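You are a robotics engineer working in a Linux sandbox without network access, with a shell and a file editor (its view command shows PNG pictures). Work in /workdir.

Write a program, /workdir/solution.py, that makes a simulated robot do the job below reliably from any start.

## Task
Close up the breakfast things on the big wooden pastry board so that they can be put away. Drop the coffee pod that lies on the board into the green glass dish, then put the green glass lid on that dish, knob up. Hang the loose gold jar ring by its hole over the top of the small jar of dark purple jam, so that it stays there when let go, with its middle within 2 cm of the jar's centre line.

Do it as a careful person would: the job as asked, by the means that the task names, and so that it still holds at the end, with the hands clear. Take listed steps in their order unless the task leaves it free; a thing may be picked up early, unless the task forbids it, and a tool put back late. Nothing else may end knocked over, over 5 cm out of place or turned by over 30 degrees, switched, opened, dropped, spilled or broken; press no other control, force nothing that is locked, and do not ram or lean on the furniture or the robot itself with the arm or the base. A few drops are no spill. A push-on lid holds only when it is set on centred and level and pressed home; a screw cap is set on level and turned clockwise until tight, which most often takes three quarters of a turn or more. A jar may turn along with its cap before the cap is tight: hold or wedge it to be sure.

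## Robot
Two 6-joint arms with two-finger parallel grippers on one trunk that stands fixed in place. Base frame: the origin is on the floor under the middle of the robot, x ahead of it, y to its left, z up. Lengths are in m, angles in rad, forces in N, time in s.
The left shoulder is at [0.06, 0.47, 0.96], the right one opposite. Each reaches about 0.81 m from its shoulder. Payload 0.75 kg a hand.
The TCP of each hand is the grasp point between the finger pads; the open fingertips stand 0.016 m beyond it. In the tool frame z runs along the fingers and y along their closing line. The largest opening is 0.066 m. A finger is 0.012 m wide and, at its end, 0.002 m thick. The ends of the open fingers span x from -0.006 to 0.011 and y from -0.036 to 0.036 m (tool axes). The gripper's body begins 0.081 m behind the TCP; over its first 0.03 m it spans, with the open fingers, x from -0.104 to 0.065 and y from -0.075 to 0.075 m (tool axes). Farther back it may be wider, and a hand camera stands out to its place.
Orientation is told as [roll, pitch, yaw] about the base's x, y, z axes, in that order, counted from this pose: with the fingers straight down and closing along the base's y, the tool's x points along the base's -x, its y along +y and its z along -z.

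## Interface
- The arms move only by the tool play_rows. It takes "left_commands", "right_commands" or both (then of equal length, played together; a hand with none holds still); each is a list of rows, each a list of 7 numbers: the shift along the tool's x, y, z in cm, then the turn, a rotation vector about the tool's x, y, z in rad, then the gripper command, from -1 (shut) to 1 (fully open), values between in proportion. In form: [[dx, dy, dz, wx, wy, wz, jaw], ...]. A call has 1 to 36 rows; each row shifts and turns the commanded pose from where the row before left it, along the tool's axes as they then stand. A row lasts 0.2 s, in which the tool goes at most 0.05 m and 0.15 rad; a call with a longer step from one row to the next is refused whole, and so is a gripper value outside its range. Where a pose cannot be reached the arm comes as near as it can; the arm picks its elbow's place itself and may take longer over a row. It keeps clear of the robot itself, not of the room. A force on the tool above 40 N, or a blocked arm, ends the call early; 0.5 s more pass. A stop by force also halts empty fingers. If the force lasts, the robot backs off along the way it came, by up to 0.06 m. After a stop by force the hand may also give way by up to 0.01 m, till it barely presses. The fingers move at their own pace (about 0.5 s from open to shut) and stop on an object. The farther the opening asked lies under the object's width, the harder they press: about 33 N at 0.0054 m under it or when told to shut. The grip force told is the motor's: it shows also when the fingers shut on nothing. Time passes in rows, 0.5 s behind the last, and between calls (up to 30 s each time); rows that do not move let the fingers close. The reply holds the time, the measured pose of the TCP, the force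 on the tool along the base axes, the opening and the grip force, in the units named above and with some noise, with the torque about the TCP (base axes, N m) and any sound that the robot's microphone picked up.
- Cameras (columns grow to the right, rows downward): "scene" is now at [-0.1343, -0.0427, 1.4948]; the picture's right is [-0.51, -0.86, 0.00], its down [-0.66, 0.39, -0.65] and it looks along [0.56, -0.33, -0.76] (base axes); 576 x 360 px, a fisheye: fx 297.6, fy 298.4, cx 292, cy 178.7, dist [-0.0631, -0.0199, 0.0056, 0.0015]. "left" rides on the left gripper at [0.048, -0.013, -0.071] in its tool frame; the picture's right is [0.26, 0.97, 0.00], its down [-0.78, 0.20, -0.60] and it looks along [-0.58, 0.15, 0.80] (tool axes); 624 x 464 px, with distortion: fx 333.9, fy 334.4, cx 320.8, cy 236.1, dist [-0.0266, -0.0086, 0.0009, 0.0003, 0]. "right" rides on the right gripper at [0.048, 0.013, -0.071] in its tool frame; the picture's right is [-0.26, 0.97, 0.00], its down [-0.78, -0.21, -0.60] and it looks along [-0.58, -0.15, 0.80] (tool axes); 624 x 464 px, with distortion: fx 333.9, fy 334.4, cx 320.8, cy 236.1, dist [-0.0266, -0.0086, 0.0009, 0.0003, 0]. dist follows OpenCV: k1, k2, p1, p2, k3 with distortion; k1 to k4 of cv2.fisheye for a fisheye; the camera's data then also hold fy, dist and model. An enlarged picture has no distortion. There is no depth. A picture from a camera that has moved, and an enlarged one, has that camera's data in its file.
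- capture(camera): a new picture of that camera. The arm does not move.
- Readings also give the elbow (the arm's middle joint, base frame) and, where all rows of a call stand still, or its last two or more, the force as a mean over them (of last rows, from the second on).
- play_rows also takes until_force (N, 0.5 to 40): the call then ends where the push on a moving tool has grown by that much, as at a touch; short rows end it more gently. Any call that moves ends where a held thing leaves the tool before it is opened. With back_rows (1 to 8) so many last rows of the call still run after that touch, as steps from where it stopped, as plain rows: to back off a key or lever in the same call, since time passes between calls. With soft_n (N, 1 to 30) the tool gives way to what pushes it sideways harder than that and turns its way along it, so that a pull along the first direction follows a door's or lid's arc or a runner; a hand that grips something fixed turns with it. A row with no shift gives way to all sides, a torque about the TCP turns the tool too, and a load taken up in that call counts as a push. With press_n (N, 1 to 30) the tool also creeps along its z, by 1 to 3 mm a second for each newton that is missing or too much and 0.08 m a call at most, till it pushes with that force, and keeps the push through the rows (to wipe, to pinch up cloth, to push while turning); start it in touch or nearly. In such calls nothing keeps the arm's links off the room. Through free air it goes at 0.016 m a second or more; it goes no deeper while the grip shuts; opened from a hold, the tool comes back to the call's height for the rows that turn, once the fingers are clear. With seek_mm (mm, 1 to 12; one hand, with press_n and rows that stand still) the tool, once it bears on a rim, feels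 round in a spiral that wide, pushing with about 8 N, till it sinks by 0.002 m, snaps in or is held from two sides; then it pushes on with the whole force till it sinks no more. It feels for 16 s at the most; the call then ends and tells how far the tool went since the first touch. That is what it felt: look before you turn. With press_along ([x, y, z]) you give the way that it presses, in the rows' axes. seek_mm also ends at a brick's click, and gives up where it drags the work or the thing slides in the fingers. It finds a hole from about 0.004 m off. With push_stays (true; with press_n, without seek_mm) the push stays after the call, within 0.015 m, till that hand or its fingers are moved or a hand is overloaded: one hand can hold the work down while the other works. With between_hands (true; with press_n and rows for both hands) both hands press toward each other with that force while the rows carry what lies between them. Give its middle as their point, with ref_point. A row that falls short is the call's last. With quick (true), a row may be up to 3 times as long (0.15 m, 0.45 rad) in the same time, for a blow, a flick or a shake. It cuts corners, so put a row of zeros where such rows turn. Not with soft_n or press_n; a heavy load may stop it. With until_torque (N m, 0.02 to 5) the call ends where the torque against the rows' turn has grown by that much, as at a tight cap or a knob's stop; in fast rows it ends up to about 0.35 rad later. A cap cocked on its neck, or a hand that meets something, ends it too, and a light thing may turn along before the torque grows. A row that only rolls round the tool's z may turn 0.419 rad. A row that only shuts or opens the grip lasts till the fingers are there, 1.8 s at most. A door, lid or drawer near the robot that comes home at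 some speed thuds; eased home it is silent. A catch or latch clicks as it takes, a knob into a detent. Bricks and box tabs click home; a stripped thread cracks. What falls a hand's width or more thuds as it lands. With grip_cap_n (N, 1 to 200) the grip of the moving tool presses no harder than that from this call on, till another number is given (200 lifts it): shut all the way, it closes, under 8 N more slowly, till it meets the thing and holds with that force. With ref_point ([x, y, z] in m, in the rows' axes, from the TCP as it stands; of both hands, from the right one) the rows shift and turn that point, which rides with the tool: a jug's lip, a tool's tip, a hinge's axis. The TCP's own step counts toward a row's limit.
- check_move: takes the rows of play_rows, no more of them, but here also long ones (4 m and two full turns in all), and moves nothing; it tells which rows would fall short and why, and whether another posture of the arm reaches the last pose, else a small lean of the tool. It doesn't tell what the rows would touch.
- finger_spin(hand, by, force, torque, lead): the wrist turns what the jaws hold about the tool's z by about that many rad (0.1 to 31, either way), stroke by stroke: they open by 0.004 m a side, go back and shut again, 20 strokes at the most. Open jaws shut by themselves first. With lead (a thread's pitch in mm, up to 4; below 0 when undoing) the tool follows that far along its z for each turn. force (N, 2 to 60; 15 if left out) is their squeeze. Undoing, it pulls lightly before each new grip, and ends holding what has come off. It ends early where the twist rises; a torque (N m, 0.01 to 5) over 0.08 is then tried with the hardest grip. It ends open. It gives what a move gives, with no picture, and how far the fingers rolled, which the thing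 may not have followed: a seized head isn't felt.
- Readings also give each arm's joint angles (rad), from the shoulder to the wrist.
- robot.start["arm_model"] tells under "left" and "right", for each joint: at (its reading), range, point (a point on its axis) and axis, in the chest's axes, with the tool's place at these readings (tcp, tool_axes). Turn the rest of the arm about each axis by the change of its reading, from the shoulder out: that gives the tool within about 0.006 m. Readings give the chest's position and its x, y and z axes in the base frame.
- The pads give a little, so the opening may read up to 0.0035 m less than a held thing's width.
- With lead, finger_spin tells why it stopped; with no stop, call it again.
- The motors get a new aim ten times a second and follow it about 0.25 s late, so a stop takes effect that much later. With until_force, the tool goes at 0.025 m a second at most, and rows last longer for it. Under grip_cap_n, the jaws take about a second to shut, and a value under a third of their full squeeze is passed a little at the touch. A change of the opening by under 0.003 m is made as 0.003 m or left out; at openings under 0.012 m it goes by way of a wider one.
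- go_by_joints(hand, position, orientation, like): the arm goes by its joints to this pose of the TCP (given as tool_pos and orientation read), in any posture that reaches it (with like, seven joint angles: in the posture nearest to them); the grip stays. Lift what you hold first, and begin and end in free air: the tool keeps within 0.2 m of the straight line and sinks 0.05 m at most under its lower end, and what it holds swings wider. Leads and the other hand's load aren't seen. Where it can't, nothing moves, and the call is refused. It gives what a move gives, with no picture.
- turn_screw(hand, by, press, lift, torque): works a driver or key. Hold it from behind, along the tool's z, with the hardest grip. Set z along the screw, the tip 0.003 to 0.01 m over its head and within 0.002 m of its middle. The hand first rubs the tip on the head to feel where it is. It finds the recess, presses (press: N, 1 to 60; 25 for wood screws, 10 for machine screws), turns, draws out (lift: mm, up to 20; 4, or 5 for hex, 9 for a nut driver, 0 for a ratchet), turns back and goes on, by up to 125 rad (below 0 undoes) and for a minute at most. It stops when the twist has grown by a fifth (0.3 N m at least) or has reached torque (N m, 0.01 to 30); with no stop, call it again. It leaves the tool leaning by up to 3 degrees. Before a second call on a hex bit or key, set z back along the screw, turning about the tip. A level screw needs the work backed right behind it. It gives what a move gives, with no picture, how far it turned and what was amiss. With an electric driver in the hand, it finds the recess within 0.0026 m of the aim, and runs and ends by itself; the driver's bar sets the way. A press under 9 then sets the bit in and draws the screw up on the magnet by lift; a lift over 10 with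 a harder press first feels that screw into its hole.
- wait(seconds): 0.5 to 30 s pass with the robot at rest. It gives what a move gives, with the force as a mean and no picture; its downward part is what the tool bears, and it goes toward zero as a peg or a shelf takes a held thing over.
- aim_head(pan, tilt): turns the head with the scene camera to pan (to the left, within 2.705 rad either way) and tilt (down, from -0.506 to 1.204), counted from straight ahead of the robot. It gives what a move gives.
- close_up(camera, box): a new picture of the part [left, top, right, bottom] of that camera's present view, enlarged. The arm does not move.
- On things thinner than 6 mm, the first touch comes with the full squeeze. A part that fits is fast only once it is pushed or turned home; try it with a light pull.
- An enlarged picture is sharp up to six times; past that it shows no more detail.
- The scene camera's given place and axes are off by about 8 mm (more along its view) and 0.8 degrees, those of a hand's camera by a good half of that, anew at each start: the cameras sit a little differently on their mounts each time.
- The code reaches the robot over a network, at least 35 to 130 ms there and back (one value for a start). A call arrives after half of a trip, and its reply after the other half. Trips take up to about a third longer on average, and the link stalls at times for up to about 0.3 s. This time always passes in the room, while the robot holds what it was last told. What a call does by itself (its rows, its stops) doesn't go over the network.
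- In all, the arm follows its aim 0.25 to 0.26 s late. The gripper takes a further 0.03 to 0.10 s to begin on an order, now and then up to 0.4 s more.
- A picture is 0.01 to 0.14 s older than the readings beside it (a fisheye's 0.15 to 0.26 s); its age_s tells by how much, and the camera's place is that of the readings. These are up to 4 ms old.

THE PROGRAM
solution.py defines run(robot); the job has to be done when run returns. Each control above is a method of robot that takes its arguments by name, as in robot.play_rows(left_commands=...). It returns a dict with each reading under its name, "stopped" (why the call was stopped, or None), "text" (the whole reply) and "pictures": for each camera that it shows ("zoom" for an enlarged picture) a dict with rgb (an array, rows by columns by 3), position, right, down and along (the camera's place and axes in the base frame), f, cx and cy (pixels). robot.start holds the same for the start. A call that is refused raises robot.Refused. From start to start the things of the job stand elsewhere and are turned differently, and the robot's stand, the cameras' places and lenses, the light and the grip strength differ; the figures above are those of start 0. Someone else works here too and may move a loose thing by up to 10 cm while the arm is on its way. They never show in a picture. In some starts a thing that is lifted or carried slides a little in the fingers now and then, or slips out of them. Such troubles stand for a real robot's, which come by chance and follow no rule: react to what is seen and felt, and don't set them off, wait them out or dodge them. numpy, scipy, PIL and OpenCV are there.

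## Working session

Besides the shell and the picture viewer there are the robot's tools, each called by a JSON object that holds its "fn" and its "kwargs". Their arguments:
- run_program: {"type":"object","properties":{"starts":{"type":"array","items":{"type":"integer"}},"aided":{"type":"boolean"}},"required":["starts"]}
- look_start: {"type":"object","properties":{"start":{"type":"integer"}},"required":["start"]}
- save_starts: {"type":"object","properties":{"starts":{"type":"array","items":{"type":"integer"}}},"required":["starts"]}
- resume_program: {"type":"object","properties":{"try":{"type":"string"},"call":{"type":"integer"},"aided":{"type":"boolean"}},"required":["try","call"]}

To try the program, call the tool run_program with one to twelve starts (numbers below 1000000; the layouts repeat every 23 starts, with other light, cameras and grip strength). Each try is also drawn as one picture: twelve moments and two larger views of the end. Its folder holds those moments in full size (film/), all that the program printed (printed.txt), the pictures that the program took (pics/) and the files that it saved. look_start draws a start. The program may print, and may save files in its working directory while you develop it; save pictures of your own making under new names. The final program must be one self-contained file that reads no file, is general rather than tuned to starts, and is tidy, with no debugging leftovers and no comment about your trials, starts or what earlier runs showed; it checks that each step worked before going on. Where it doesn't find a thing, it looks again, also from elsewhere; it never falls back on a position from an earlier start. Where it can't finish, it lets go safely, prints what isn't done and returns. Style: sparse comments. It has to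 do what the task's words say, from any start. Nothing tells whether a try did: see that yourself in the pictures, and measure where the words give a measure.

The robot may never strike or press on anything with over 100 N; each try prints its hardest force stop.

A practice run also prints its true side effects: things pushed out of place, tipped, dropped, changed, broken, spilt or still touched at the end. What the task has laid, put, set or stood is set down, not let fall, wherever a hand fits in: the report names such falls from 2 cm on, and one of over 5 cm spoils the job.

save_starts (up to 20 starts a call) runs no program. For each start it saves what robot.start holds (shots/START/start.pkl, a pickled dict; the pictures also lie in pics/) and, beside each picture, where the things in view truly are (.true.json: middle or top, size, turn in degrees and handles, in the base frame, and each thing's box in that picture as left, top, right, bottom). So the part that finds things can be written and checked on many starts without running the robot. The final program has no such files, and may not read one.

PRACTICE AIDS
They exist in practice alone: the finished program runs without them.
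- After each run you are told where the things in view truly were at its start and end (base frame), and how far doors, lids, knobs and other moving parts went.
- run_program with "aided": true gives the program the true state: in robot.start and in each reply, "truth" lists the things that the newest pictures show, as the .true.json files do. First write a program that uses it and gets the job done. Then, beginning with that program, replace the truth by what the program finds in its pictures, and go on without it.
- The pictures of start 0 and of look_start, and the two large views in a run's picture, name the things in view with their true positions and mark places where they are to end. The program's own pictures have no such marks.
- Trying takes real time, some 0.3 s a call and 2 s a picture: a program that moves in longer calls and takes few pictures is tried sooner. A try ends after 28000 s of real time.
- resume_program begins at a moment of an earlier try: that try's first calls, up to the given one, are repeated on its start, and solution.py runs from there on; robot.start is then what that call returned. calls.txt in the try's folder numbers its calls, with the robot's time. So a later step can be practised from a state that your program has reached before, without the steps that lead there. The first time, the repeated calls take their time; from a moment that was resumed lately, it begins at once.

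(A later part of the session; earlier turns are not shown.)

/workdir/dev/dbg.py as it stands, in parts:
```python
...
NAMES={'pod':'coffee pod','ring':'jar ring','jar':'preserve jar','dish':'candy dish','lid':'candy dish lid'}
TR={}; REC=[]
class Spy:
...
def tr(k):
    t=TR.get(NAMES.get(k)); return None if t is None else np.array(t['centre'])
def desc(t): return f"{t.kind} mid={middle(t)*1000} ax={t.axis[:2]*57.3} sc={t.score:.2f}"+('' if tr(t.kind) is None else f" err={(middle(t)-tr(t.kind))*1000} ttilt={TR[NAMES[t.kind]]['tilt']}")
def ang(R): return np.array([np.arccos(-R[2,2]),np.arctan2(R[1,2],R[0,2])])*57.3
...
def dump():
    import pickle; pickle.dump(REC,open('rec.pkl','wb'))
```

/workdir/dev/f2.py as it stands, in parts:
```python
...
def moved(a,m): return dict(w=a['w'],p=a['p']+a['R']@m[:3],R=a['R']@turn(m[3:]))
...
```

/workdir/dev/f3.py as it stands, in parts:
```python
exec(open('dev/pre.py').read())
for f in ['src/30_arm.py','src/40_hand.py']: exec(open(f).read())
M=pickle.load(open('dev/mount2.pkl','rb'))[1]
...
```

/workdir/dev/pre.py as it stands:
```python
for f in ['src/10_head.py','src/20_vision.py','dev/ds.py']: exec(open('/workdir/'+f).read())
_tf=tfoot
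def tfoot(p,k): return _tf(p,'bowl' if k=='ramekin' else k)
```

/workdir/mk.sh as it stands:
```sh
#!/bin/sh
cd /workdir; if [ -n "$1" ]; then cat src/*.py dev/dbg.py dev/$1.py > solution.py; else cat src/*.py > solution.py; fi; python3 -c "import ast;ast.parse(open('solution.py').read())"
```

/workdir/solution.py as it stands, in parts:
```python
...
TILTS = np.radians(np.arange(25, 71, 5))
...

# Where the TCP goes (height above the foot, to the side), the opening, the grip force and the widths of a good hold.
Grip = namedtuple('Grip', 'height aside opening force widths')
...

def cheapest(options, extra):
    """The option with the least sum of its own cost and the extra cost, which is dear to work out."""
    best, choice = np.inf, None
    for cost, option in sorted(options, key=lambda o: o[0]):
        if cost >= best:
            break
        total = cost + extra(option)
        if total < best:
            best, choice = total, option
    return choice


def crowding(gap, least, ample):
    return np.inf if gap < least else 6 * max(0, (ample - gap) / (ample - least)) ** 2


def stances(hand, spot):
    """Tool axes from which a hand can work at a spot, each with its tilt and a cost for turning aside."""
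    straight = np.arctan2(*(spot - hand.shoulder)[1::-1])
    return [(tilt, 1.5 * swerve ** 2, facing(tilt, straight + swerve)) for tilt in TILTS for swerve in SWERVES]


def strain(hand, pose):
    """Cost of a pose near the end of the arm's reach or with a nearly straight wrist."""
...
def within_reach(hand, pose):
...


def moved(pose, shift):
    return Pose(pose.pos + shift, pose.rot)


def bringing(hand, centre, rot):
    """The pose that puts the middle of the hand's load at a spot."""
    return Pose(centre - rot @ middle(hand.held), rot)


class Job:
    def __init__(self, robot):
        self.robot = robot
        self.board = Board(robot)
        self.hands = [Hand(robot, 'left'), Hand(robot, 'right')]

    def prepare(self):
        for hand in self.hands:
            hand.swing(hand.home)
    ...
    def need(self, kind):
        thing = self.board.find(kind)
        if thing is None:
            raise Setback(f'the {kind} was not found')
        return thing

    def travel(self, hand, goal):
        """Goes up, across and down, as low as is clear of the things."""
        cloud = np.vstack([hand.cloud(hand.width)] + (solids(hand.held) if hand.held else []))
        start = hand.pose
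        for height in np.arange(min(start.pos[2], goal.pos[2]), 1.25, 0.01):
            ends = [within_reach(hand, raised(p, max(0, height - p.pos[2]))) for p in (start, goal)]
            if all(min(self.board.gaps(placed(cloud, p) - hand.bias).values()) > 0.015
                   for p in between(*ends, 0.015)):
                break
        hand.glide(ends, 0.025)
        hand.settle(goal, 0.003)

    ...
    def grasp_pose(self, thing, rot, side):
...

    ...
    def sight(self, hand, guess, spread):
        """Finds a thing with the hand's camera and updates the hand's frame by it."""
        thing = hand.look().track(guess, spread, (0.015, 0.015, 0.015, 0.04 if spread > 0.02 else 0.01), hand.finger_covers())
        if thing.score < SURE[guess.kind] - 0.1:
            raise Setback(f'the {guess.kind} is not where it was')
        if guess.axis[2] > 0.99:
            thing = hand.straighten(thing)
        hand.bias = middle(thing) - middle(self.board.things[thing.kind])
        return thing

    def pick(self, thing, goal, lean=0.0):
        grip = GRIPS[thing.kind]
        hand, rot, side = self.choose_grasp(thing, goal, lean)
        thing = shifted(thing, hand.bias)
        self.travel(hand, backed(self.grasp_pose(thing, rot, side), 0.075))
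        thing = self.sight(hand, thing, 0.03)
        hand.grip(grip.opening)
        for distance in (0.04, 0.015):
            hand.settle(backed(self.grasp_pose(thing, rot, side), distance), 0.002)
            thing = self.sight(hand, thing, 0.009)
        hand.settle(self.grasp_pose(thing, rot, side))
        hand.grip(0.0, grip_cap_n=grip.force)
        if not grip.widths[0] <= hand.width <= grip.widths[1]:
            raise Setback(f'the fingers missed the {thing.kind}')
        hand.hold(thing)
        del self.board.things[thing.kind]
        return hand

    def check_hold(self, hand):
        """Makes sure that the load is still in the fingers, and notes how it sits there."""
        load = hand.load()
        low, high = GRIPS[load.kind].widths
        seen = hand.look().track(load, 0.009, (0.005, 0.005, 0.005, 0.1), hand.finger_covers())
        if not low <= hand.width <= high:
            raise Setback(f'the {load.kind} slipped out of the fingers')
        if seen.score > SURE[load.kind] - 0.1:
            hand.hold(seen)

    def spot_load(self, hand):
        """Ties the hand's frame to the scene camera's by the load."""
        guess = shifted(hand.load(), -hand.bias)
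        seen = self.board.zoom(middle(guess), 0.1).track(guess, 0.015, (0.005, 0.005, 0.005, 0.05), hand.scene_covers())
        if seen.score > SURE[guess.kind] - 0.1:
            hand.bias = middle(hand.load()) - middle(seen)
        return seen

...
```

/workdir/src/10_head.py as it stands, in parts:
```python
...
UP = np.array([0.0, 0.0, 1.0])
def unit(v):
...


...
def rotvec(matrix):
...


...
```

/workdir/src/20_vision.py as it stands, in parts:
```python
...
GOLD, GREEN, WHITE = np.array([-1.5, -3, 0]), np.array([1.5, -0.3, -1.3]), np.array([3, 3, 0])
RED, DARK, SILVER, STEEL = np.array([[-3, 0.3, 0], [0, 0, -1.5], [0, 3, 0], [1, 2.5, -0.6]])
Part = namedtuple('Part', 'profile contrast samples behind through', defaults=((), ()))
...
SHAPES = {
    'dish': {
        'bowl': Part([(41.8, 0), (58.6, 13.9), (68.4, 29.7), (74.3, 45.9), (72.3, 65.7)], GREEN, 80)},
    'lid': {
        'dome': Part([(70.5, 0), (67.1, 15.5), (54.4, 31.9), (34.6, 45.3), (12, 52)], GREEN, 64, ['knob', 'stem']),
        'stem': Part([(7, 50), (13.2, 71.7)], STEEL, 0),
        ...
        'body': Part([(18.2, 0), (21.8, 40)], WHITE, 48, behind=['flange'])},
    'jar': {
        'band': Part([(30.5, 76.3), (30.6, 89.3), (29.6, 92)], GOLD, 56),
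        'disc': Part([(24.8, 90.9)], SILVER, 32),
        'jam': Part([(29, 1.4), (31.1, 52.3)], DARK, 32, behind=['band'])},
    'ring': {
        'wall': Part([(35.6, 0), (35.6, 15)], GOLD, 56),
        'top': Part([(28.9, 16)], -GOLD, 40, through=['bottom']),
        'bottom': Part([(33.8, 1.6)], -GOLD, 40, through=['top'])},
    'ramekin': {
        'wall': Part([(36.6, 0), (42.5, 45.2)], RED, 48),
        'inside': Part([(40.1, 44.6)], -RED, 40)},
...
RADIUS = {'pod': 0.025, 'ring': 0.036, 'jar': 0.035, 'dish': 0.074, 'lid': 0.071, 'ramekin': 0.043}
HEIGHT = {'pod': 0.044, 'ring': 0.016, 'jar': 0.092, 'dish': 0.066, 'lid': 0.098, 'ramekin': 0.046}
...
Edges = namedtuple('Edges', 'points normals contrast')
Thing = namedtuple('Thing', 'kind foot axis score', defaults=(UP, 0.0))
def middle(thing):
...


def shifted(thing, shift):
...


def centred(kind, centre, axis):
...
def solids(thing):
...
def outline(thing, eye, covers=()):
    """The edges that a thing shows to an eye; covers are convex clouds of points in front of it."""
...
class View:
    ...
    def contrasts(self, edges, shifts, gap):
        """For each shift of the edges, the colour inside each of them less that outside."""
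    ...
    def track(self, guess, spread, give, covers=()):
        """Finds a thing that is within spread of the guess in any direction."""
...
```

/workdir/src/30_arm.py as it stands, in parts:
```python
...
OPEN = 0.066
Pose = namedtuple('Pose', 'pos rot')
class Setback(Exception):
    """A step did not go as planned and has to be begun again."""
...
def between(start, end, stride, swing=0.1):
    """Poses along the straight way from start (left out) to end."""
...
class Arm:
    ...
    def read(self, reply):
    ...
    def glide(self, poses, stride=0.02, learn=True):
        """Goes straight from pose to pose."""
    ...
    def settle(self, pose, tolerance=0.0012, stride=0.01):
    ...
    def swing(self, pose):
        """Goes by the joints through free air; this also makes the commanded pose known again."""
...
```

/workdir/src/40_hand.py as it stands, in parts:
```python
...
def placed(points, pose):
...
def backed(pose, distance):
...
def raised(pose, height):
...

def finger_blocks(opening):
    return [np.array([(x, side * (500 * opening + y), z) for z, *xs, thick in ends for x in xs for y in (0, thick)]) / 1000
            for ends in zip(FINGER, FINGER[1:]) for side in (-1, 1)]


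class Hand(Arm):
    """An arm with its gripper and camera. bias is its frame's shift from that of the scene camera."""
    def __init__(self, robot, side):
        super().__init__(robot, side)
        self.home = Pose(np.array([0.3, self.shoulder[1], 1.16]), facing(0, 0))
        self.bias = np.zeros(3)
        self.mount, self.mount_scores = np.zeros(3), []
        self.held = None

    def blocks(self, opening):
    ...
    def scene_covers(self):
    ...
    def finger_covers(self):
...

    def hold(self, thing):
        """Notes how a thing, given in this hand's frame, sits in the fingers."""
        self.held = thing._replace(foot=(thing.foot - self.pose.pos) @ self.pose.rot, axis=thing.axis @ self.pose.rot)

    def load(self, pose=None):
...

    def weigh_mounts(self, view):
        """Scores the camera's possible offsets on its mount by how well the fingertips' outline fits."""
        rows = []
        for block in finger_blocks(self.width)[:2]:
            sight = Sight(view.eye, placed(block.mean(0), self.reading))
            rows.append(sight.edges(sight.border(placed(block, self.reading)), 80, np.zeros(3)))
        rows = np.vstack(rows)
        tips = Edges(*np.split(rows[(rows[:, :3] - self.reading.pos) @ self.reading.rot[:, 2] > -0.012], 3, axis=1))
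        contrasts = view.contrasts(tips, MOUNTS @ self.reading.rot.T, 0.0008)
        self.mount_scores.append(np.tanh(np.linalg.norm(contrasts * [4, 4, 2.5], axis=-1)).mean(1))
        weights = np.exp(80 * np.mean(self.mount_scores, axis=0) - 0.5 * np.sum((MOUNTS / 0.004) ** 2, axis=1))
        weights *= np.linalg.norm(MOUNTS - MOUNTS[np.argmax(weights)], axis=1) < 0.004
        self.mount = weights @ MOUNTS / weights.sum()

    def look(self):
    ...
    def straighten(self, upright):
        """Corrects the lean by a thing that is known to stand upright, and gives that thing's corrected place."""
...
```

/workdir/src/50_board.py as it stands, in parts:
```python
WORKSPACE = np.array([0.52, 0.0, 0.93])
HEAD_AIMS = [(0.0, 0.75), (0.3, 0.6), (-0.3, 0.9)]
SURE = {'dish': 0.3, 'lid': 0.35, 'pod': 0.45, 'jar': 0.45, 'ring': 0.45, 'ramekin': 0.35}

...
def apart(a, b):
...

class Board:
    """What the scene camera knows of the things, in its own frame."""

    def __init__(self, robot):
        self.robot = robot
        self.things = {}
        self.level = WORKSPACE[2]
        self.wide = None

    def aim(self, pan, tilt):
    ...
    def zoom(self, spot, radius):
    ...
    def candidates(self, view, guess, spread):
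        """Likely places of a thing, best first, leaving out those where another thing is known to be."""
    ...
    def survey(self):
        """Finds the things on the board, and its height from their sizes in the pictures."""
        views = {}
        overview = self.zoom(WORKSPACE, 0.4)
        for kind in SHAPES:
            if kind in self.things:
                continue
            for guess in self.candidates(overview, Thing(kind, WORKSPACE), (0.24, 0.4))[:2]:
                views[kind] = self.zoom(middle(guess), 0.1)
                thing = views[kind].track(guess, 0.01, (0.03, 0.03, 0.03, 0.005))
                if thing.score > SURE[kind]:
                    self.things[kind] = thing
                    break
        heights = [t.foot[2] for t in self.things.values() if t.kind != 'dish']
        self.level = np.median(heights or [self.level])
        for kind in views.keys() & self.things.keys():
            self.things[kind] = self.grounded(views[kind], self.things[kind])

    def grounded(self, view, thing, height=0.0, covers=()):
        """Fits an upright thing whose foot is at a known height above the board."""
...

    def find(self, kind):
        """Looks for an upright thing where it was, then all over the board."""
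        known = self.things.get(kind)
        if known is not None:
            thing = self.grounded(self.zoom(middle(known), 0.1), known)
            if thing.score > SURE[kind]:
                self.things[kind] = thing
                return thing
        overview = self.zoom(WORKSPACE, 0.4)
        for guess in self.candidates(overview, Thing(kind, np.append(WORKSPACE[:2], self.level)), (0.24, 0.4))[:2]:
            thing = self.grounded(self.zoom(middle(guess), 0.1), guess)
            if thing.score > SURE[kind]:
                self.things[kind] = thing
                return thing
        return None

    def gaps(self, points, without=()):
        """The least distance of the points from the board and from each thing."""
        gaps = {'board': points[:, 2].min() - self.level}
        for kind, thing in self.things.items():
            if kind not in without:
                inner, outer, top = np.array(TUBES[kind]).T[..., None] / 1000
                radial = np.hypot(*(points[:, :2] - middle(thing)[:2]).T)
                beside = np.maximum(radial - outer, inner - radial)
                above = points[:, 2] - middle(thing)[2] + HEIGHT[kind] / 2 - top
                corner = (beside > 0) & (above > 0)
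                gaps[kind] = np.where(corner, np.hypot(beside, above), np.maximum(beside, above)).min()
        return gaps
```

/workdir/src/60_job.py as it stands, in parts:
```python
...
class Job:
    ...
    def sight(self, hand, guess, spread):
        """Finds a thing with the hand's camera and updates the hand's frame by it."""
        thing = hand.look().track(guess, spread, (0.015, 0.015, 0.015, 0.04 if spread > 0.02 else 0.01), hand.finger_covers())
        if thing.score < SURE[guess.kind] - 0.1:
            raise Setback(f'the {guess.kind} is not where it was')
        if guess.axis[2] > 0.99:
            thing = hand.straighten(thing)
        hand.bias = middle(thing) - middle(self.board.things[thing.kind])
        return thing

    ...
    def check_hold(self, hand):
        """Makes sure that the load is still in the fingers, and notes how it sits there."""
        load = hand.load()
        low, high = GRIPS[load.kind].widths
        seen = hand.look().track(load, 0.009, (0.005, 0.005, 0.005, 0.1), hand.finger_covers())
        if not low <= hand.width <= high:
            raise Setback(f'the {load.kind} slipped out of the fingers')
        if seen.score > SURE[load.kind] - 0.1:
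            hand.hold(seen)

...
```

```bash
cd /workdir; python3 - <<'EOF'
s=open('src/20_vision.py').read()
a=s[s.index("    'jar': {\n"):s.index("    'ring': {\n")]
s=s.replace(a,'').replace("    'ramekin': {\n",a+"    'ramekin': {\n")
open('src/20_vision.py','w').write(s)
s=open('src/50_board.py').read()
s=s.replace("SURE = {'dish': 0.3, 'lid': 0.35, 'pod': 0.45, 'jar': 0.45, 'ring': 0.45, 'ramekin': 0.35}","SURE = {'dish': 0.55, 'lid': 0.38, 'pod': 0.48, 'ring': 0.56, 'jar': 0.52, 'ramekin': 0.38}")
s=s.replace("class Board:",'''def convincing(view, thing):
    """Whether a fit is good enough; a jar also has to be dark below its band, which a ring is not."""
    if thing.kind == 'jar':
        edges = outline(thing, view.eye)
        jam = Edges(*(e[edges.points[:, 2] < thing.foot[2] + 0.06] for e in edges))
        if np.tanh(view.contrasts(jam, np.zeros((1, 3)), 0.007) @ DARK).mean() < 0.35:
            return False
    return thing.score > SURE[thing.kind]


class Board:''')
s=s.replace("if thing.score > SURE[kind]:\n                    self.things[kind] = thing\n                    break","if convincing(views[kind], thing):\n                    self.things[kind] = thing\n                    break").replace("(0.24, 0.4))[:2]","(0.24, 0.4))[:3]")
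old=s[s.index("    def find(self"):s.index("    def gaps(")]
new='''    def confirm(self, guess):
        view = self.zoom(middle(guess), 0.1)
        thing = self.grounded(view, guess)
        if convincing(view, thing):
            self.things[thing.kind] = thing
            return thing
        return None

    def find(self, kind):
        """Looks for an upright thing where it was, then all over the board."""
        if kind in self.things and self.confirm(self.things[kind]):
            return self.things[kind]
        anywhere = Thing(kind, np.append(WORKSPACE[:2], self.level))
        guesses = self.candidates(self.zoom(WORKSPACE, 0.4), anywhere, (0.24, 0.4))
        return next(filter(None, map(self.confirm, guesses[:3])), None)

'''
s=s.replace(old,new); open('src/50_board.py','w').write(s)
s=open('src/60_job.py').read()
s=s.replace("SURE[guess.kind] - 0.1","0.75 * SURE[guess.kind]").replace("SURE[load.kind] - 0.1","0.75 * SURE[load.kind]"); open('src/60_job.py','w').write(s)
EOF
cat > dev/v8.py <<'EOF'
exec(open('dev/pre.py').read())
T=[];F=[]
for i in range(12):
    p=load(i)['zl']; v=View(p['pic'])
    for k,L in (('jar',T),('ring',F)):
        t=v.track(Thing(k,tfoot(p,k)),0.02,(0.02,0.02,0.02,0.005))
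        if k=='ring': t=v.track(Thing('jar',t.foot-0.076*UP+unit(t.foot-v.eye)*-0.11),0.02,(0.03,0.03,0.03,0.005))
        e=outline(t,v.eye); jam=Edges(*(x[e.points[:,2]<t.foot[2]+0.06] for x in e)); L.append(np.tanh(v.contrasts(jam,np.zeros((1,3)),0.007)@DARK).mean())
print(np.round(T,2),np.round(F,2))
EOF
python3 dev/v8.py; ./mk.sh t_r1
```

```text
[0.64 0.61 0.59 0.52 0.64 0.68 0.58 0.59 0.47 0.63 0.49 0.49] [0.04 0.11 0.07 0.08 0.03 0.07 0.05 0.09 0.09 0.08 0.14 0.08]
```

{"fn": "run_program", "kwargs": {"starts": [6], "aided": true}}

```text
start 6: the program ran to its end; ended at 68 s after 72 calls; force stops 0; side effects: none; picture: runs/020_start6/film.png
truly, at the start (base frame, m): coffee pod middle [0.389, 0.235, 0.956], turned 0.0 degrees; candy dish middle [0.409, 0.015, 0.967], turned 0.0 degrees; candy dish lid middle [0.409, -0.135, 0.983], turned 0.0 degrees; jar ring middle [0.391, 0.14, 0.942], turned 0.0 degrees; preserve jar middle [0.484, 0.13, 0.98], turned 0.0 degrees; ramekin middle [0.479, 0.245, 0.957], turned 0.0 degrees
truly, at the end (base frame, m): coffee pod middle [0.389, 0.235, 0.956], turned 0.0 degrees; candy dish middle [0.409, 0.015, 0.967], turned 0.0 degrees; candy dish lid middle [0.409, -0.135, 0.983], turned 0.0 degrees; jar ring middle [0.489, 0.127, 1.027], turned -30.0 degrees; preserve jar middle [0.485, 0.13, 0.98], turned 0.0 degrees; ramekin middle [0.479, 0.245, 0.957], turned 0.0 degrees; pastry board middle [0.729, 0.052, 0.922], turned -1.0 degrees
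truly, parts that move: island top drawer slides from 0 (shut) to 410 (open) mm: 0 at the start, 0 to 0 on the way, 0 at the end
picked left [ 40.1 -43.6] 0.0018 [-12.5 -17.2   0.7] [-3.2  2.5  0. ]
    9 hand  ring mid=[387.4 129.2 966.4] ax=[ 0.5 -0.4] sc=0.86 err=[-2.6 -8.8 -1.6] ttilt=0 d [ 1.6 -0.3 -0.2]
    10 scene ring mid=[ 447.2  186.8 1126.5] ax=[-4.5  2.4] sc=0.20 err=[  9.2   3.8 -10.5] ttilt=6 d [ -3.7  -6.3 -10.5]
place [ 40.  -71.9]
    11 hand  ring mid=[ 482.1  116.1 1069.2] ax=[-1.4  0.2] sc=0.85 err=[ -2.9  -3.9 -10.8] ttilt=4 d [ 0.6 -1.9 -4.2]
    12 scene ring mid=[ 499.3  127.6 1074. ] ax=[-2.2  2.1] sc=0.74 err=[14.3  7.6 -6. ] ttilt=4 d [ 4.7 -5.7  5.6]
    13 scene ring mid=[ 494.1  136.8 1054.9] ax=[0.2 0.3] sc=0.80 err=[14.1  7.8 -5.1] ttilt=1 d [-0.8 -0.6  0.6]
hover ring-jar [-4. -1. 80.] tilt 1 hand [-0.5  0.6 30.6]
off [-3.5 -1.6  3.4]
13 ring-jar [ 1.  0. 59.] tilt 2 hand [3.  1.3 9.4]
0.008 ring-jar [ 2.  1. 54.] tilt 1 hand [4.2 2.1 4.4]
0.004 ring-jar [ 3.  0. 54.] tilt 1 hand [4.9 0.7 4. ]
0 ring-jar [ 3.  0. 54.] tilt 0 hand [5.  0.4 3.8]
-0.005 ring-jar [ 4. -1. 54.] tilt 0 hand [ 6.2 -0.8  3.6]
-0.012 ring-jar [ 5. -3. 54.] tilt 0 hand [ 7.2 -2.6  3.9]
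open ring-jar [ 4. -3. 47.] tilt 15 hand [ 5.5 -2.  -1.2]
up ring-jar [ 4. -3. 47.] tilt 14 hand [ 5.7 -3.5 39.7]
```

```bash
cd /workdir; ls runs/020_start6/pics | grep png | tail -14 | tr '\n' ' '; python3 - <<'EOF'
import glob,cv2,numpy as np
f=sorted(glob.glob('runs/020_start6/pics/*.png')); f=[x for x in f if 'scene' not in x and int(x.split('/')[-1][:3])>30]
ims=[]
for x in f:
    im=cv2.imread(x)
    if 'zoom' in x: im=im[108:468,108:468]
    else: im=cv2.resize(im[::-1,::-1][:,80:544],(360,360))
    im=im.copy(); cv2.putText(im,x.split('/')[-1],(3,14),0,0.5,(255,255,0)); ims.append(im)
ims=ims[-12:]
while len(ims)%4: ims.append(ims[0]*0)
cv2.imwrite('pics/a.png',np.vstack([np.hstack(ims[i:i+4]) for i in range(0,len(ims),4)]))
EOF
```

```text
056_zoom.png 057_scene.png 062_scene.png 064_scene.png 066_scene.png 068_scene.png 070_scene.png 072_scene.png 073_left.png 074_zoom.png 076_scene.png 078_scene.png 079_left.png 080_zoom.png 
```

View /workdir/pics/a.png

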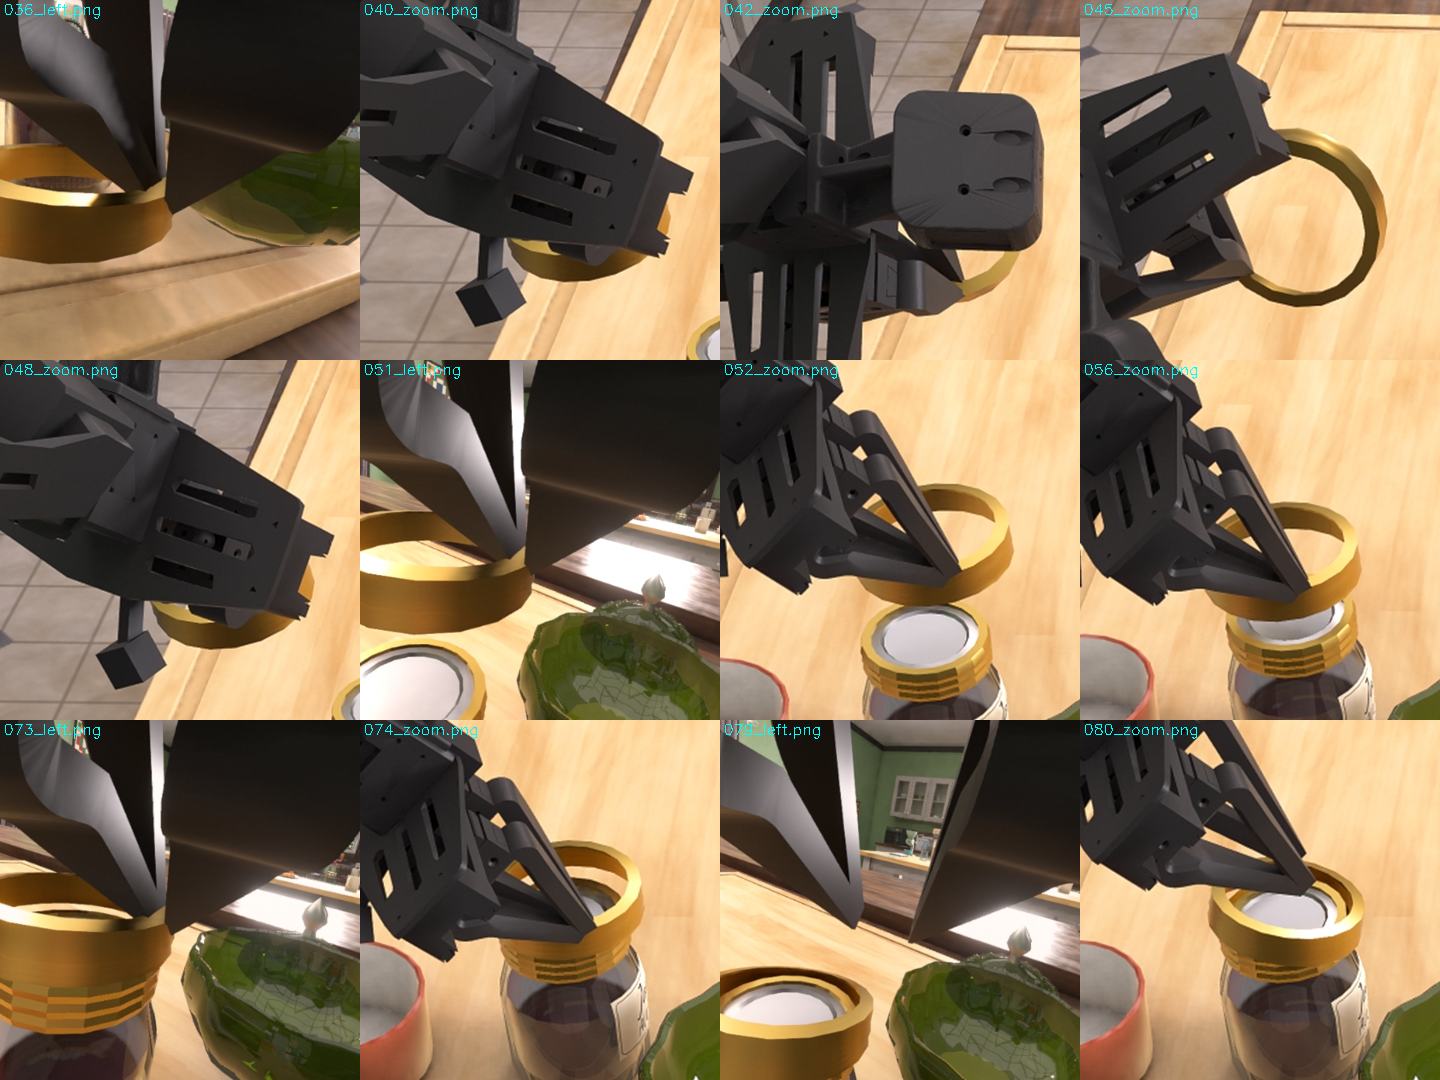

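```bash
cd /workdir; python3 - <<'EOF'
import cv2,numpy as np
d='runs/020_start6/pics/'
a=cv2.imread(d+'045_zoom.png')[215:435,250:470]; b=cv2.imread(d+'080_zoom.png')[200:420,200:420]; c=cv2.imread(d+'051_left.png')[::-1,::-1][130:400,0:290]
g=lambda x:(255*(x/255.)**0.75).astype('u1')
cv2.imwrite('pics/a.png',np.hstack([cv2.resize(g(x),(500,500),interpolation=cv2.INTER_CUBIC) for x in (a,b,c)]))
EOF
```

```text
(no output)
```

View /workdir/pics/a.png

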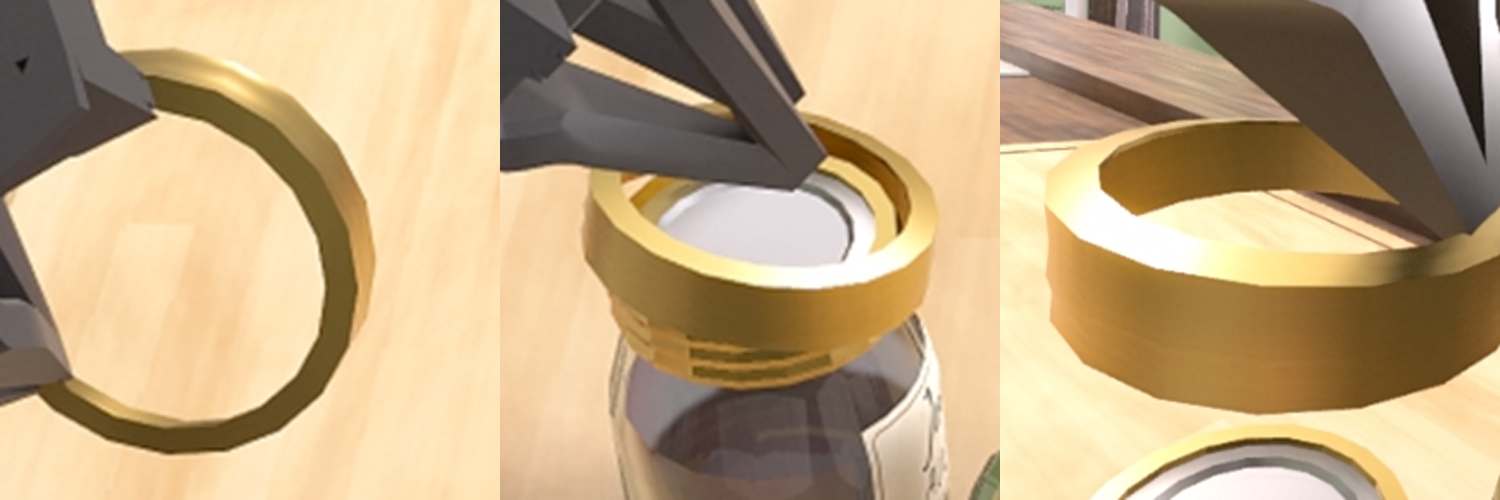

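```bash
cd /workdir; python3 - <<'EOF'
s=open('src/40_hand.py').read()
s=s.replace("        self.bias = np.zeros(3)\n","        self.bias, self.doubt = np.zeros(3), np.eye(3) * 0.012 ** 2\n")
old=s[s.index("    def hold(self"):s.index("    def weigh_mounts")]
new='''    def tie(self, bias, sight, depth_error):
        """Takes in a measure of the bias that is sharp across a line of sight and less so along it."""
        noise = np.eye(3) * 0.001 ** 2 + np.outer(unit(sight), unit(sight)) * depth_error ** 2
        gain = self.doubt @ np.linalg.inv(self.doubt + noise)
        self.bias = self.bias + gain @ (bias - self.bias)
        self.doubt = self.doubt - gain @ self.doubt + np.eye(3) * 0.001 ** 2

    def load(self, pose=None):
        pose = pose or self.pose
        return self.held._replace(foot=placed(self.held.foot, pose), axis=pose.rot @ self.held.axis)

'''
s=s.replace(old,new)
s=s.replace('''def finger_blocks(''','''def moved(pose, shift):
    return Pose(pose.pos + shift, pose.rot)


def in_tool(thing, pose):
    return thing._replace(foot=(thing.foot - pose.pos) @ pose.rot, axis=thing.axis @ pose.rot)


def finger_blocks(''')
open('src/40_hand.py','w').write(s)

s=open('src/20_vision.py').read()
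s=s.replace("Part([(35.6, 0), (35.6, 15)], GOLD, 56)","Part([(35.6, 0), (35.6, 14), (29, 16)], GOLD, 56)")
open('src/20_vision.py','w').write(s)

s=open('src/60_job.py').read()
s=s[:s.index("class Job:")]
s=s.replace('''def moved(pose, shift):
    return Pose(pose.pos + shift, pose.rot)


def bringing(hand, centre, rot):
    """The pose that puts the middle of the hand's load at a spot."""
    return Pose(centre - rot @ middle(hand.held), rot)
''','''def grasp_pose(thing, rot, side):
    grip = GRIPS[thing.kind]
    return Pose(middle(thing) + (grip.height - HEIGHT[thing.kind] / 2) * UP + side * grip.aside * rot[:, 1], rot)


def bringing(held, centre, rot):
    """The pose that puts the middle of a held thing at a spot."""
    return Pose(centre - rot @ middle(held), rot)


def choose_grasp(board, hands, thing, goal, stiffness):
    """The hand, tool axes and side for taking a thing to a goal; stiffness is the cost of tilting it on the way."""
    grip, options = GRIPS[thing.kind], []
    for hand in hands:
        for side in (1, -1) if grip.aside else (1,):
            onward = dict.fromkeys(TILTS, np.inf)
            for tilt, cost, rot in stances(hand, goal):
                there = grasp_pose(centred(thing.kind, goal, UP), rot, side)
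                onward[tilt] = min(onward[tilt], cost + strain(hand, there))
            for tilt, cost, rot in stances(hand, thing.foot):
                cost += strain(hand, raised(grasp_pose(thing, rot, side), 0.015)) + 8 * (tilt - 0.6) ** 2
                cost += min(c + stiffness * (t - tilt) ** 2 for t, c in onward.items())
                options.append((cost + (side * hand.shoulder[1] < 0 < grip.aside), (hand, rot, side)))

    def closeness(option):
        hand, rot, side = option
        pose, cloud = grasp_pose(thing, rot, side), hand.cloud(grip.opening)
        gaps = board.gaps(np.vstack([placed(cloud, backed(pose, d)) for d in (0, 0.02, 0.045, 0.075)]))
        own = min(gaps.pop('board'), gaps.pop(thing.kind))
        return crowding(own, 0.0, 0.004) + crowding(min(gaps.values(), default=1), 0.002, 0.018)

    choice = cheapest(options, closeness)
    if choice is None:
        raise Setback(f'there is no room to take the {thing.kind}')
    return choice


def choose_delivery(board, hand, held, spots, stiffness, hover, without=()):
    """The spot, out of (cost, spot) pairs, and the tool axes for letting a held thing go."""
    options = []
    for _, cost, rot in stances(hand, spots[0][1]):
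        cost += stiffness * np.sum((rot @ held.axis - UP) ** 2)
        options += [(cost + price + strain(hand, raised(bringing(held, spot, rot), hover)), (spot, rot))
                    for price, spot in spots]
    cloud = hand.cloud(GRIPS[held.kind].release)

    def closeness(option):
        pose = bringing(held, *option)
        cost = crowding(min(board.gaps(placed(cloud, pose), without).values()), 0.004, 0.012)
        if cost < np.inf:
            load = centred(held.kind, option[0] + hover * UP, pose.rot @ held.axis)
            covers = [placed(block, raised(pose, hover)) for block in hand.blocks(GRIPS[held.kind].widths[0])]
            shown = len(outline(load, board.wide.eye, covers).points) / len(outline(load, board.wide.eye).points)
            cost += 10 * (1 - shown) ** 2
        return cost

    choice = cheapest(options, closeness)
    if choice is None:
        raise Setback(f'there is no room to let go of the {held.kind}')
    return choice
''')
old=s[s.index("# Where the TCP goes"):s.index("def cheapest")]
s=s.replace(old,'''# The TCP's height above a thing's foot and its shift aside, the openings before and after, and a good hold.
Grip = namedtuple('Grip', 'height aside opening release force widths')
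GRIPS = {
    'pod': Grip(0.034, 0.0, OPEN, 0.058, 12, (0.034, 0.056)),
    'lid': Grip(0.074, 0.0, OPEN, 0.05, 200, (0.014, 0.030)),
    'ring': Grip(0.021, 0.032, 0.028, 0.02, 20, (0.0008, 0.010)),
}


''')
open('src/55_plan.py','w').write(s)
EOF
cat > src/60_job.py <<'EOF'
class Job:
    def __init__(self, robot):
        self.robot = robot
        self.board = Board(robot)
        self.hands = [Hand(robot, 'left'), Hand(robot, 'right')]
        self.origin = None

    def prepare(self):
        for hand in self.hands:
            hand.swing(hand.home)
            hand.grip(OPEN)
            hand.look()
        for pan, tilt in HEAD_AIMS:
            self.board.aim(pan, tilt)
            self.board.survey()
            if len(self.board.things) == len(SHAPES):
                break

    def need(self, kind):
        thing = self.board.find(kind)
        if thing is None:
            raise Setback(f'the {kind} was not found')
        return thing

    def travel(self, hand, goal):
        """Goes up, across and down, as low as is clear of the things."""
        cloud = np.vstack([hand.cloud(hand.width)] + (solids(hand.held) if hand.held else []))
        start = hand.pose
        for height in np.arange(min(start.pos[2], goal.pos[2]), 1.25, 0.01):
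            ends = [within_reach(hand, raised(p, max(0, height - p.pos[2]))) for p in (start, goal)]
            if all(min(self.board.gaps(placed(cloud, p) - hand.bias).values()) > 0.015
                   for p in between(*ends, 0.015)):
                break
        hand.doubt = hand.doubt + np.eye(3) * min(0.03 * np.linalg.norm(goal.pos - start.pos), 0.008) ** 2
        hand.glide(ends, 0.025)
        hand.settle(goal, 0.003)

    def go_home(self, hand):
        self.travel(hand, hand.home)
        hand.swing(hand.home)
        hand.grip(OPEN)

    def sight(self, hand, guess, spread):
        """Finds a thing with the hand's camera and ties the hand's frame to it."""
        view = hand.look()
        thing = view.track(guess, spread, (0.015, 0.015, 0.015, 0.04 if spread > 0.02 else 0.01), hand.finger_covers())
        if thing.score < 0.75 * SURE[guess.kind]:
            raise Setback(f'the {guess.kind} is not where it was')
        if guess.axis[2] > 0.99:
            thing = hand.straighten(thing)
        hand.tie(middle(thing) - middle(self.board.things[thing.kind]), middle(thing) - view.eye, 0.002)
        return thing

    def pick(self, thing, hand, rot, side):
        grip = GRIPS[thing.kind]
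        thing = shifted(thing, hand.bias)
        self.travel(hand, backed(grasp_pose(thing, rot, side), 0.075))
        thing = self.sight(hand, thing, 0.03)
        hand.grip(grip.opening)
        for distance in (0.04, 0.015):
            hand.settle(backed(grasp_pose(thing, rot, side), distance), 0.002)
            thing = self.sight(hand, thing, 0.009)
        hand.settle(grasp_pose(thing, rot, side))
        hand.grip(0.0, grip_cap_n=grip.force)
        if not grip.widths[0] <= hand.width <= grip.widths[1]:
            raise Setback(f'the fingers missed the {thing.kind}')
        hand.held, self.origin = in_tool(thing, hand.pose), hand.pose
        taken = self.board.things.pop(thing.kind)
        nearest = min(self.board.things.values(), key=lambda t: apart(t, taken) - RADIUS[t.kind])
        away = unit((taken.foot - nearest.foot) * [1, 1, 0])
        hand.glide([moved(hand.pose, 0.02 * UP + 0.005 * away)], 0.005)
        self.check_hold(hand)

    def check_hold(self, hand):
        """Makes sure that the load is still in the fingers, and notes how it sits there."""
        load = hand.load()
        low, high = GRIPS[load.kind].widths
        if not low <= hand.width <= high:
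            raise Setback(f'the {load.kind} slipped out of the fingers')
        seen = hand.look().track(load, 0.009, (0.005, 0.005, 0.005, 0.1), hand.finger_covers())
        if seen.score > 0.75 * SURE[load.kind]:
            hand.held = in_tool(seen, hand.pose)

    def spot_load(self, hand):
        """Ties the hand's frame to the scene camera's by the load."""
        guess = shifted(hand.load(), -hand.bias)
        view = self.board.zoom(middle(guess), 0.1)
        seen = view.track(guess, 0.015, (0.01, 0.01, 0.01, 0.05), hand.scene_covers())
        if seen.score > 0.75 * SURE[guess.kind]:
            hand.tie(middle(hand.load()) - middle(seen), middle(seen) - view.eye, 0.006)

    def bring(self, hand, spot, rot, hover):
        """Carries the load to just above a spot, and gives the pose that puts it on the spot."""
        self.travel(hand, bringing(hand.held, spot + hand.bias + hover * UP, rot))
        self.check_hold(hand)
        self.spot_load(hand)
        return bringing(hand.held, spot + hand.bias, rot)

    def set_down(self, hand, pose, press):
        hand.settle(raised(pose, 0.007))
        hand.glide([raised(pose, -press)], 0.003, learn=False)

    def let_go(self, hand):
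        hand.grip(GRIPS[hand.held.kind].release, grip_cap_n=200)
        hand.held = None

    def pod_into_dish(self):
        dish, pod = self.need('dish'), self.need('pod')
        lowest = dish.foot + (0.012 + HEIGHT['pod'] / 2) * UP
        hand, rot, side = choose_grasp(self.board, self.hands, pod, lowest + 0.045 * UP, 20)
        self.pick(pod, hand, rot, side)
        back = unit((hand.shoulder - dish.foot) * [1, 1, 0])
        spots = [(250 * drop + 30 * near, lowest + drop * UP + near * back)
                 for drop in np.arange(9) * 0.004 for near in (0, 0.012, 0.024)]
        spot, rot = choose_delivery(self.board, hand, hand.held, spots, 20, 0.03)
        pose = self.bring(hand, spot, rot, 0.04)
        hand.settle(pose, 0.003)
        self.let_go(hand)
        hand.glide([within_reach(hand, raised(hand.pose, 0.04))], 0.01)
        self.go_home(hand)

    def lid_onto_dish(self):
        dish, lid = self.need('dish'), self.need('lid')
        spot = dish.foot + (HEIGHT['dish'] + HEIGHT['lid'] / 2) * UP
        hand, rot, side = choose_grasp(self.board, self.hands, lid, spot + 0.025 * UP, 300)
        self.pick(lid, hand, rot, side)
        spot, rot = choose_delivery(self.board, hand, hand.held, [(0, spot)], 300, 0.02)
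        pose = self.bring(hand, spot, rot, 0.02)
        self.set_down(hand, pose, 0.007)
        self.let_go(hand)
        self.board.things['lid'] = centred('lid', spot, UP)
        hand.glide([backed(hand.pose, 0.05)], 0.01)
        self.go_home(hand)

    def ring_onto_jar(self):
        jar, ring = self.need('jar'), self.need('ring')
        spot = jar.foot + (HEIGHT['jar'] + HEIGHT['ring'] / 2) * UP
        hand, rot, side = choose_grasp(self.board, self.hands, ring, spot + 0.035 * UP, 100)
        held = in_tool(ring, grasp_pose(ring, rot, side))
        _, onto = choose_delivery(self.board, hand, held, [(0, spot)], 100, 0.035, ['jar'])
        self.travel(hand, backed(bringing(held, spot + hand.bias + 0.015 * UP, onto), 0.04))
        self.sight(hand, shifted(jar, hand.bias), 0.03)
        taught = hand.bias, hand.lean
        self.pick(ring, hand, rot, side)
        hand.bias, hand.lean = taught
        self.travel(hand, bringing(hand.held, spot + hand.bias + 0.035 * UP, onto))
        hand.doubt = np.eye(3) * 0.002 ** 2
        pose = self.bring(hand, spot, onto, 0.035)
        self.set_down(hand, pose, 0.001)
        self.let_go(hand)
        hand.glide([within_reach(hand, raised(hand.pose, 0.035))], 0.005)
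        self.go_home(hand)


EOF
cat > dev/t_all.py <<'EOF'
import sys
def run(robot):
    global VERB
    out=sys.stdout; sys.stdout=open('log.txt','w')
    robot=Spy(robot); job=Job(robot); B=job.board; VERB=False; S=[]
    lg=Job.let_go; pk=Job.pick
    def let_go(self,hand):
        k=hand.held.kind; to={'pod':'dish','lid':'dish','ring':'jar'}[k]
        B.zoom(middle(hand.load())-hand.bias,0.1); a=(tr(k)-tr(to))*1000; ta=TR[NAMES[k]]['tilt']; R=ang(hand.pose.rot); lg(self,hand); S.append([k,to,R,a,ta])
    def pick(self,thing,hand,rot,side):
        print('PICK',thing.kind,hand.side,ang(rot),side); pk(self,thing,hand,rot,side); print('  w',hand.width,'held',middle(hand.held)*1000,'bias',hand.bias*1000,'lean',rotvec(hand.lean)*57.3)
    Job.let_go=let_go; Job.pick=pick
    try:
        job.prepare(); VERB=True
        for t in B.things.values(): print(desc(t))
        for step in (job.pod_into_dish,job.lid_onto_dish,job.ring_onto_jar):
            for n in range(3):
                try:
                    step(); B.zoom(B.things['dish'].foot+[0.03,0.05,0.07],0.12); k,to,R,a,ta=S[-1]
                    for f in (out,sys.stdout): print(k,R.round(),a.round(),ta,'->',((tr(k)-tr(to))*1000).round(),TR[NAMES[k]]['tilt'],file=f)
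                    break
                except Setback as e:
                    for f in (out,sys.stdout): print('SETBACK',str(e)[:150],file=f)
                    for h in job.hands:
                        if h.held: return
                        h.glide([backed(h.pose,0.03)]); job.go_home(h)
    finally: dump(); sys.stdout.close(); sys.stdout=out
EOF
./mk.sh t_all
```

```text
(no output)
```

{"fn": "run_program", "kwargs": {"starts": [9,19,2], "aided": true}}

```text
start 9: the program ran to its end; ended at 117 s after 109 calls; force stops 0; side effects: none; picture: runs/021_start9/film.png
truly, at the start (base frame, m): coffee pod middle [0.475, 0.185, 0.956], turned 0.0 degrees; candy dish middle [0.495, -0.035, 0.967], turned 0.0 degrees; candy dish lid middle [0.495, -0.185, 0.983], turned 0.0 degrees; jar ring middle [0.477, 0.09, 0.942], turned 0.0 degrees; preserve jar middle [0.57, 0.08, 0.98], turned 0.0 degrees; ramekin middle [0.565, 0.195, 0.957], turned 0.0 degrees
truly, at the end (base frame, m): candy dish middle [0.495, -0.035, 0.967], turned 0.0 degrees; candy dish lid middle [0.492, -0.035, 1.049], turned 25.0 degrees; jar ring middle [0.565, 0.08, 1.026], turned -29.0 degrees; preserve jar middle [0.57, 0.08, 0.98], turned 0.0 degrees; ramekin middle [0.565, 0.195, 0.957], turned 0.0 degrees
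truly, parts that move: island top drawer slides from 0 (shut) to 410 (open) mm: 0 at the start, 0 to 0 on the way, 0 at the end
pod [ 50. -70.] [ 4.  0. 26.] 2 -> [ 4. -8. -4.] 0
lid [46. 59.] [-3. -1. 83.] 1 -> [-3.  0. 82.] 0
ring [ 45. -38.] [-1. -1. 55.] 2 -> [-5.  0. 46.] 31

start 19: the program ran to its end; ended at 107 s after 119 calls; force stops 0; side effects: none; picture: runs/021_start19/film.png
truly, at the start (base frame, m): coffee pod middle [0.555, 0.159, 0.956], turned 0.0 degrees; candy dish middle [0.575, -0.061, 0.967], turned 0.0 degrees; candy dish lid middle [0.575, -0.211, 0.983], turned 0.0 degrees; jar ring middle [0.557, 0.064, 0.942], turned 0.0 degrees; preserve jar middle [0.65, 0.054, 0.98], turned 0.0 degrees
truly, at the end (base frame, m): coffee pod middle [0.555, 0.159, 0.956], turned 0.0 degrees; candy dish middle [0.575, -0.061, 0.967], turned 0.0 degrees; candy dish lid middle [0.574, -0.058, 1.049], turned 19.0 degrees; jar ring middle [0.557, 0.064, 0.942], turned 0.0 degrees; preserve jar middle [0.65, 0.054, 0.98], turned 0.0 degrees
truly, parts that move: island top drawer slides from 0 (shut) to 410 (open) mm: 0 at the start, 0 to 0 on the way, 0 at the end
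SETBACK there is no room to take the pod
SETBACK there is no room to take the pod
SETBACK there is no room to take the pod
lid [61. 57.] [-2. -1. 82.] 3 -> [-1.  3. 82.] 0
SETBACK there is no room to take the ring
SETBACK there is no room to take the ring
SETBACK there is no room to take the ring

start 2: the program ran to its end; ended at 141 s after 121 calls; force stops 0; side effects: none; picture: runs/021_start2/film.png
truly, at the start (base frame, m): coffee pod middle [0.38, 0.135, 0.956], turned 0.0 degrees; candy dish middle [0.4, -0.085, 0.967], turned 0.0 degrees; candy dish lid middle [0.4, -0.235, 0.983], turned 0.0 degrees; jar ring middle [0.382, 0.04, 0.942], turned 0.0 degrees; preserve jar middle [0.475, 0.03, 0.98], turned 0.0 degrees; ramekin middle [0.47, 0.145, 0.957], turned 0.0 degrees
truly, at the end (base frame, m): candy dish middle [0.4, -0.085, 0.967], turned 0.0 degrees; candy dish lid middle [0.4, -0.082, 1.049], turned 35.0 degrees; jar ring middle [0.477, 0.03, 1.03], turned 14.0 degrees; preserve jar middle [0.475, 0.03, 0.98], turned 0.0 degrees; ramekin middle [0.47, 0.145, 0.957], turned 0.0 degrees
pod [ 45. -80.] [ 1.  4. 28.] 5 -> [11.  3. -4.] 0
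lid [41. 70.] [ 0.  3. 82.] 0 -> [ 0.  3. 82.] 0
ring [ 40. -54.] [ 2.  1. 54.] 1 -> [ 2.  0. 50.] 10
```

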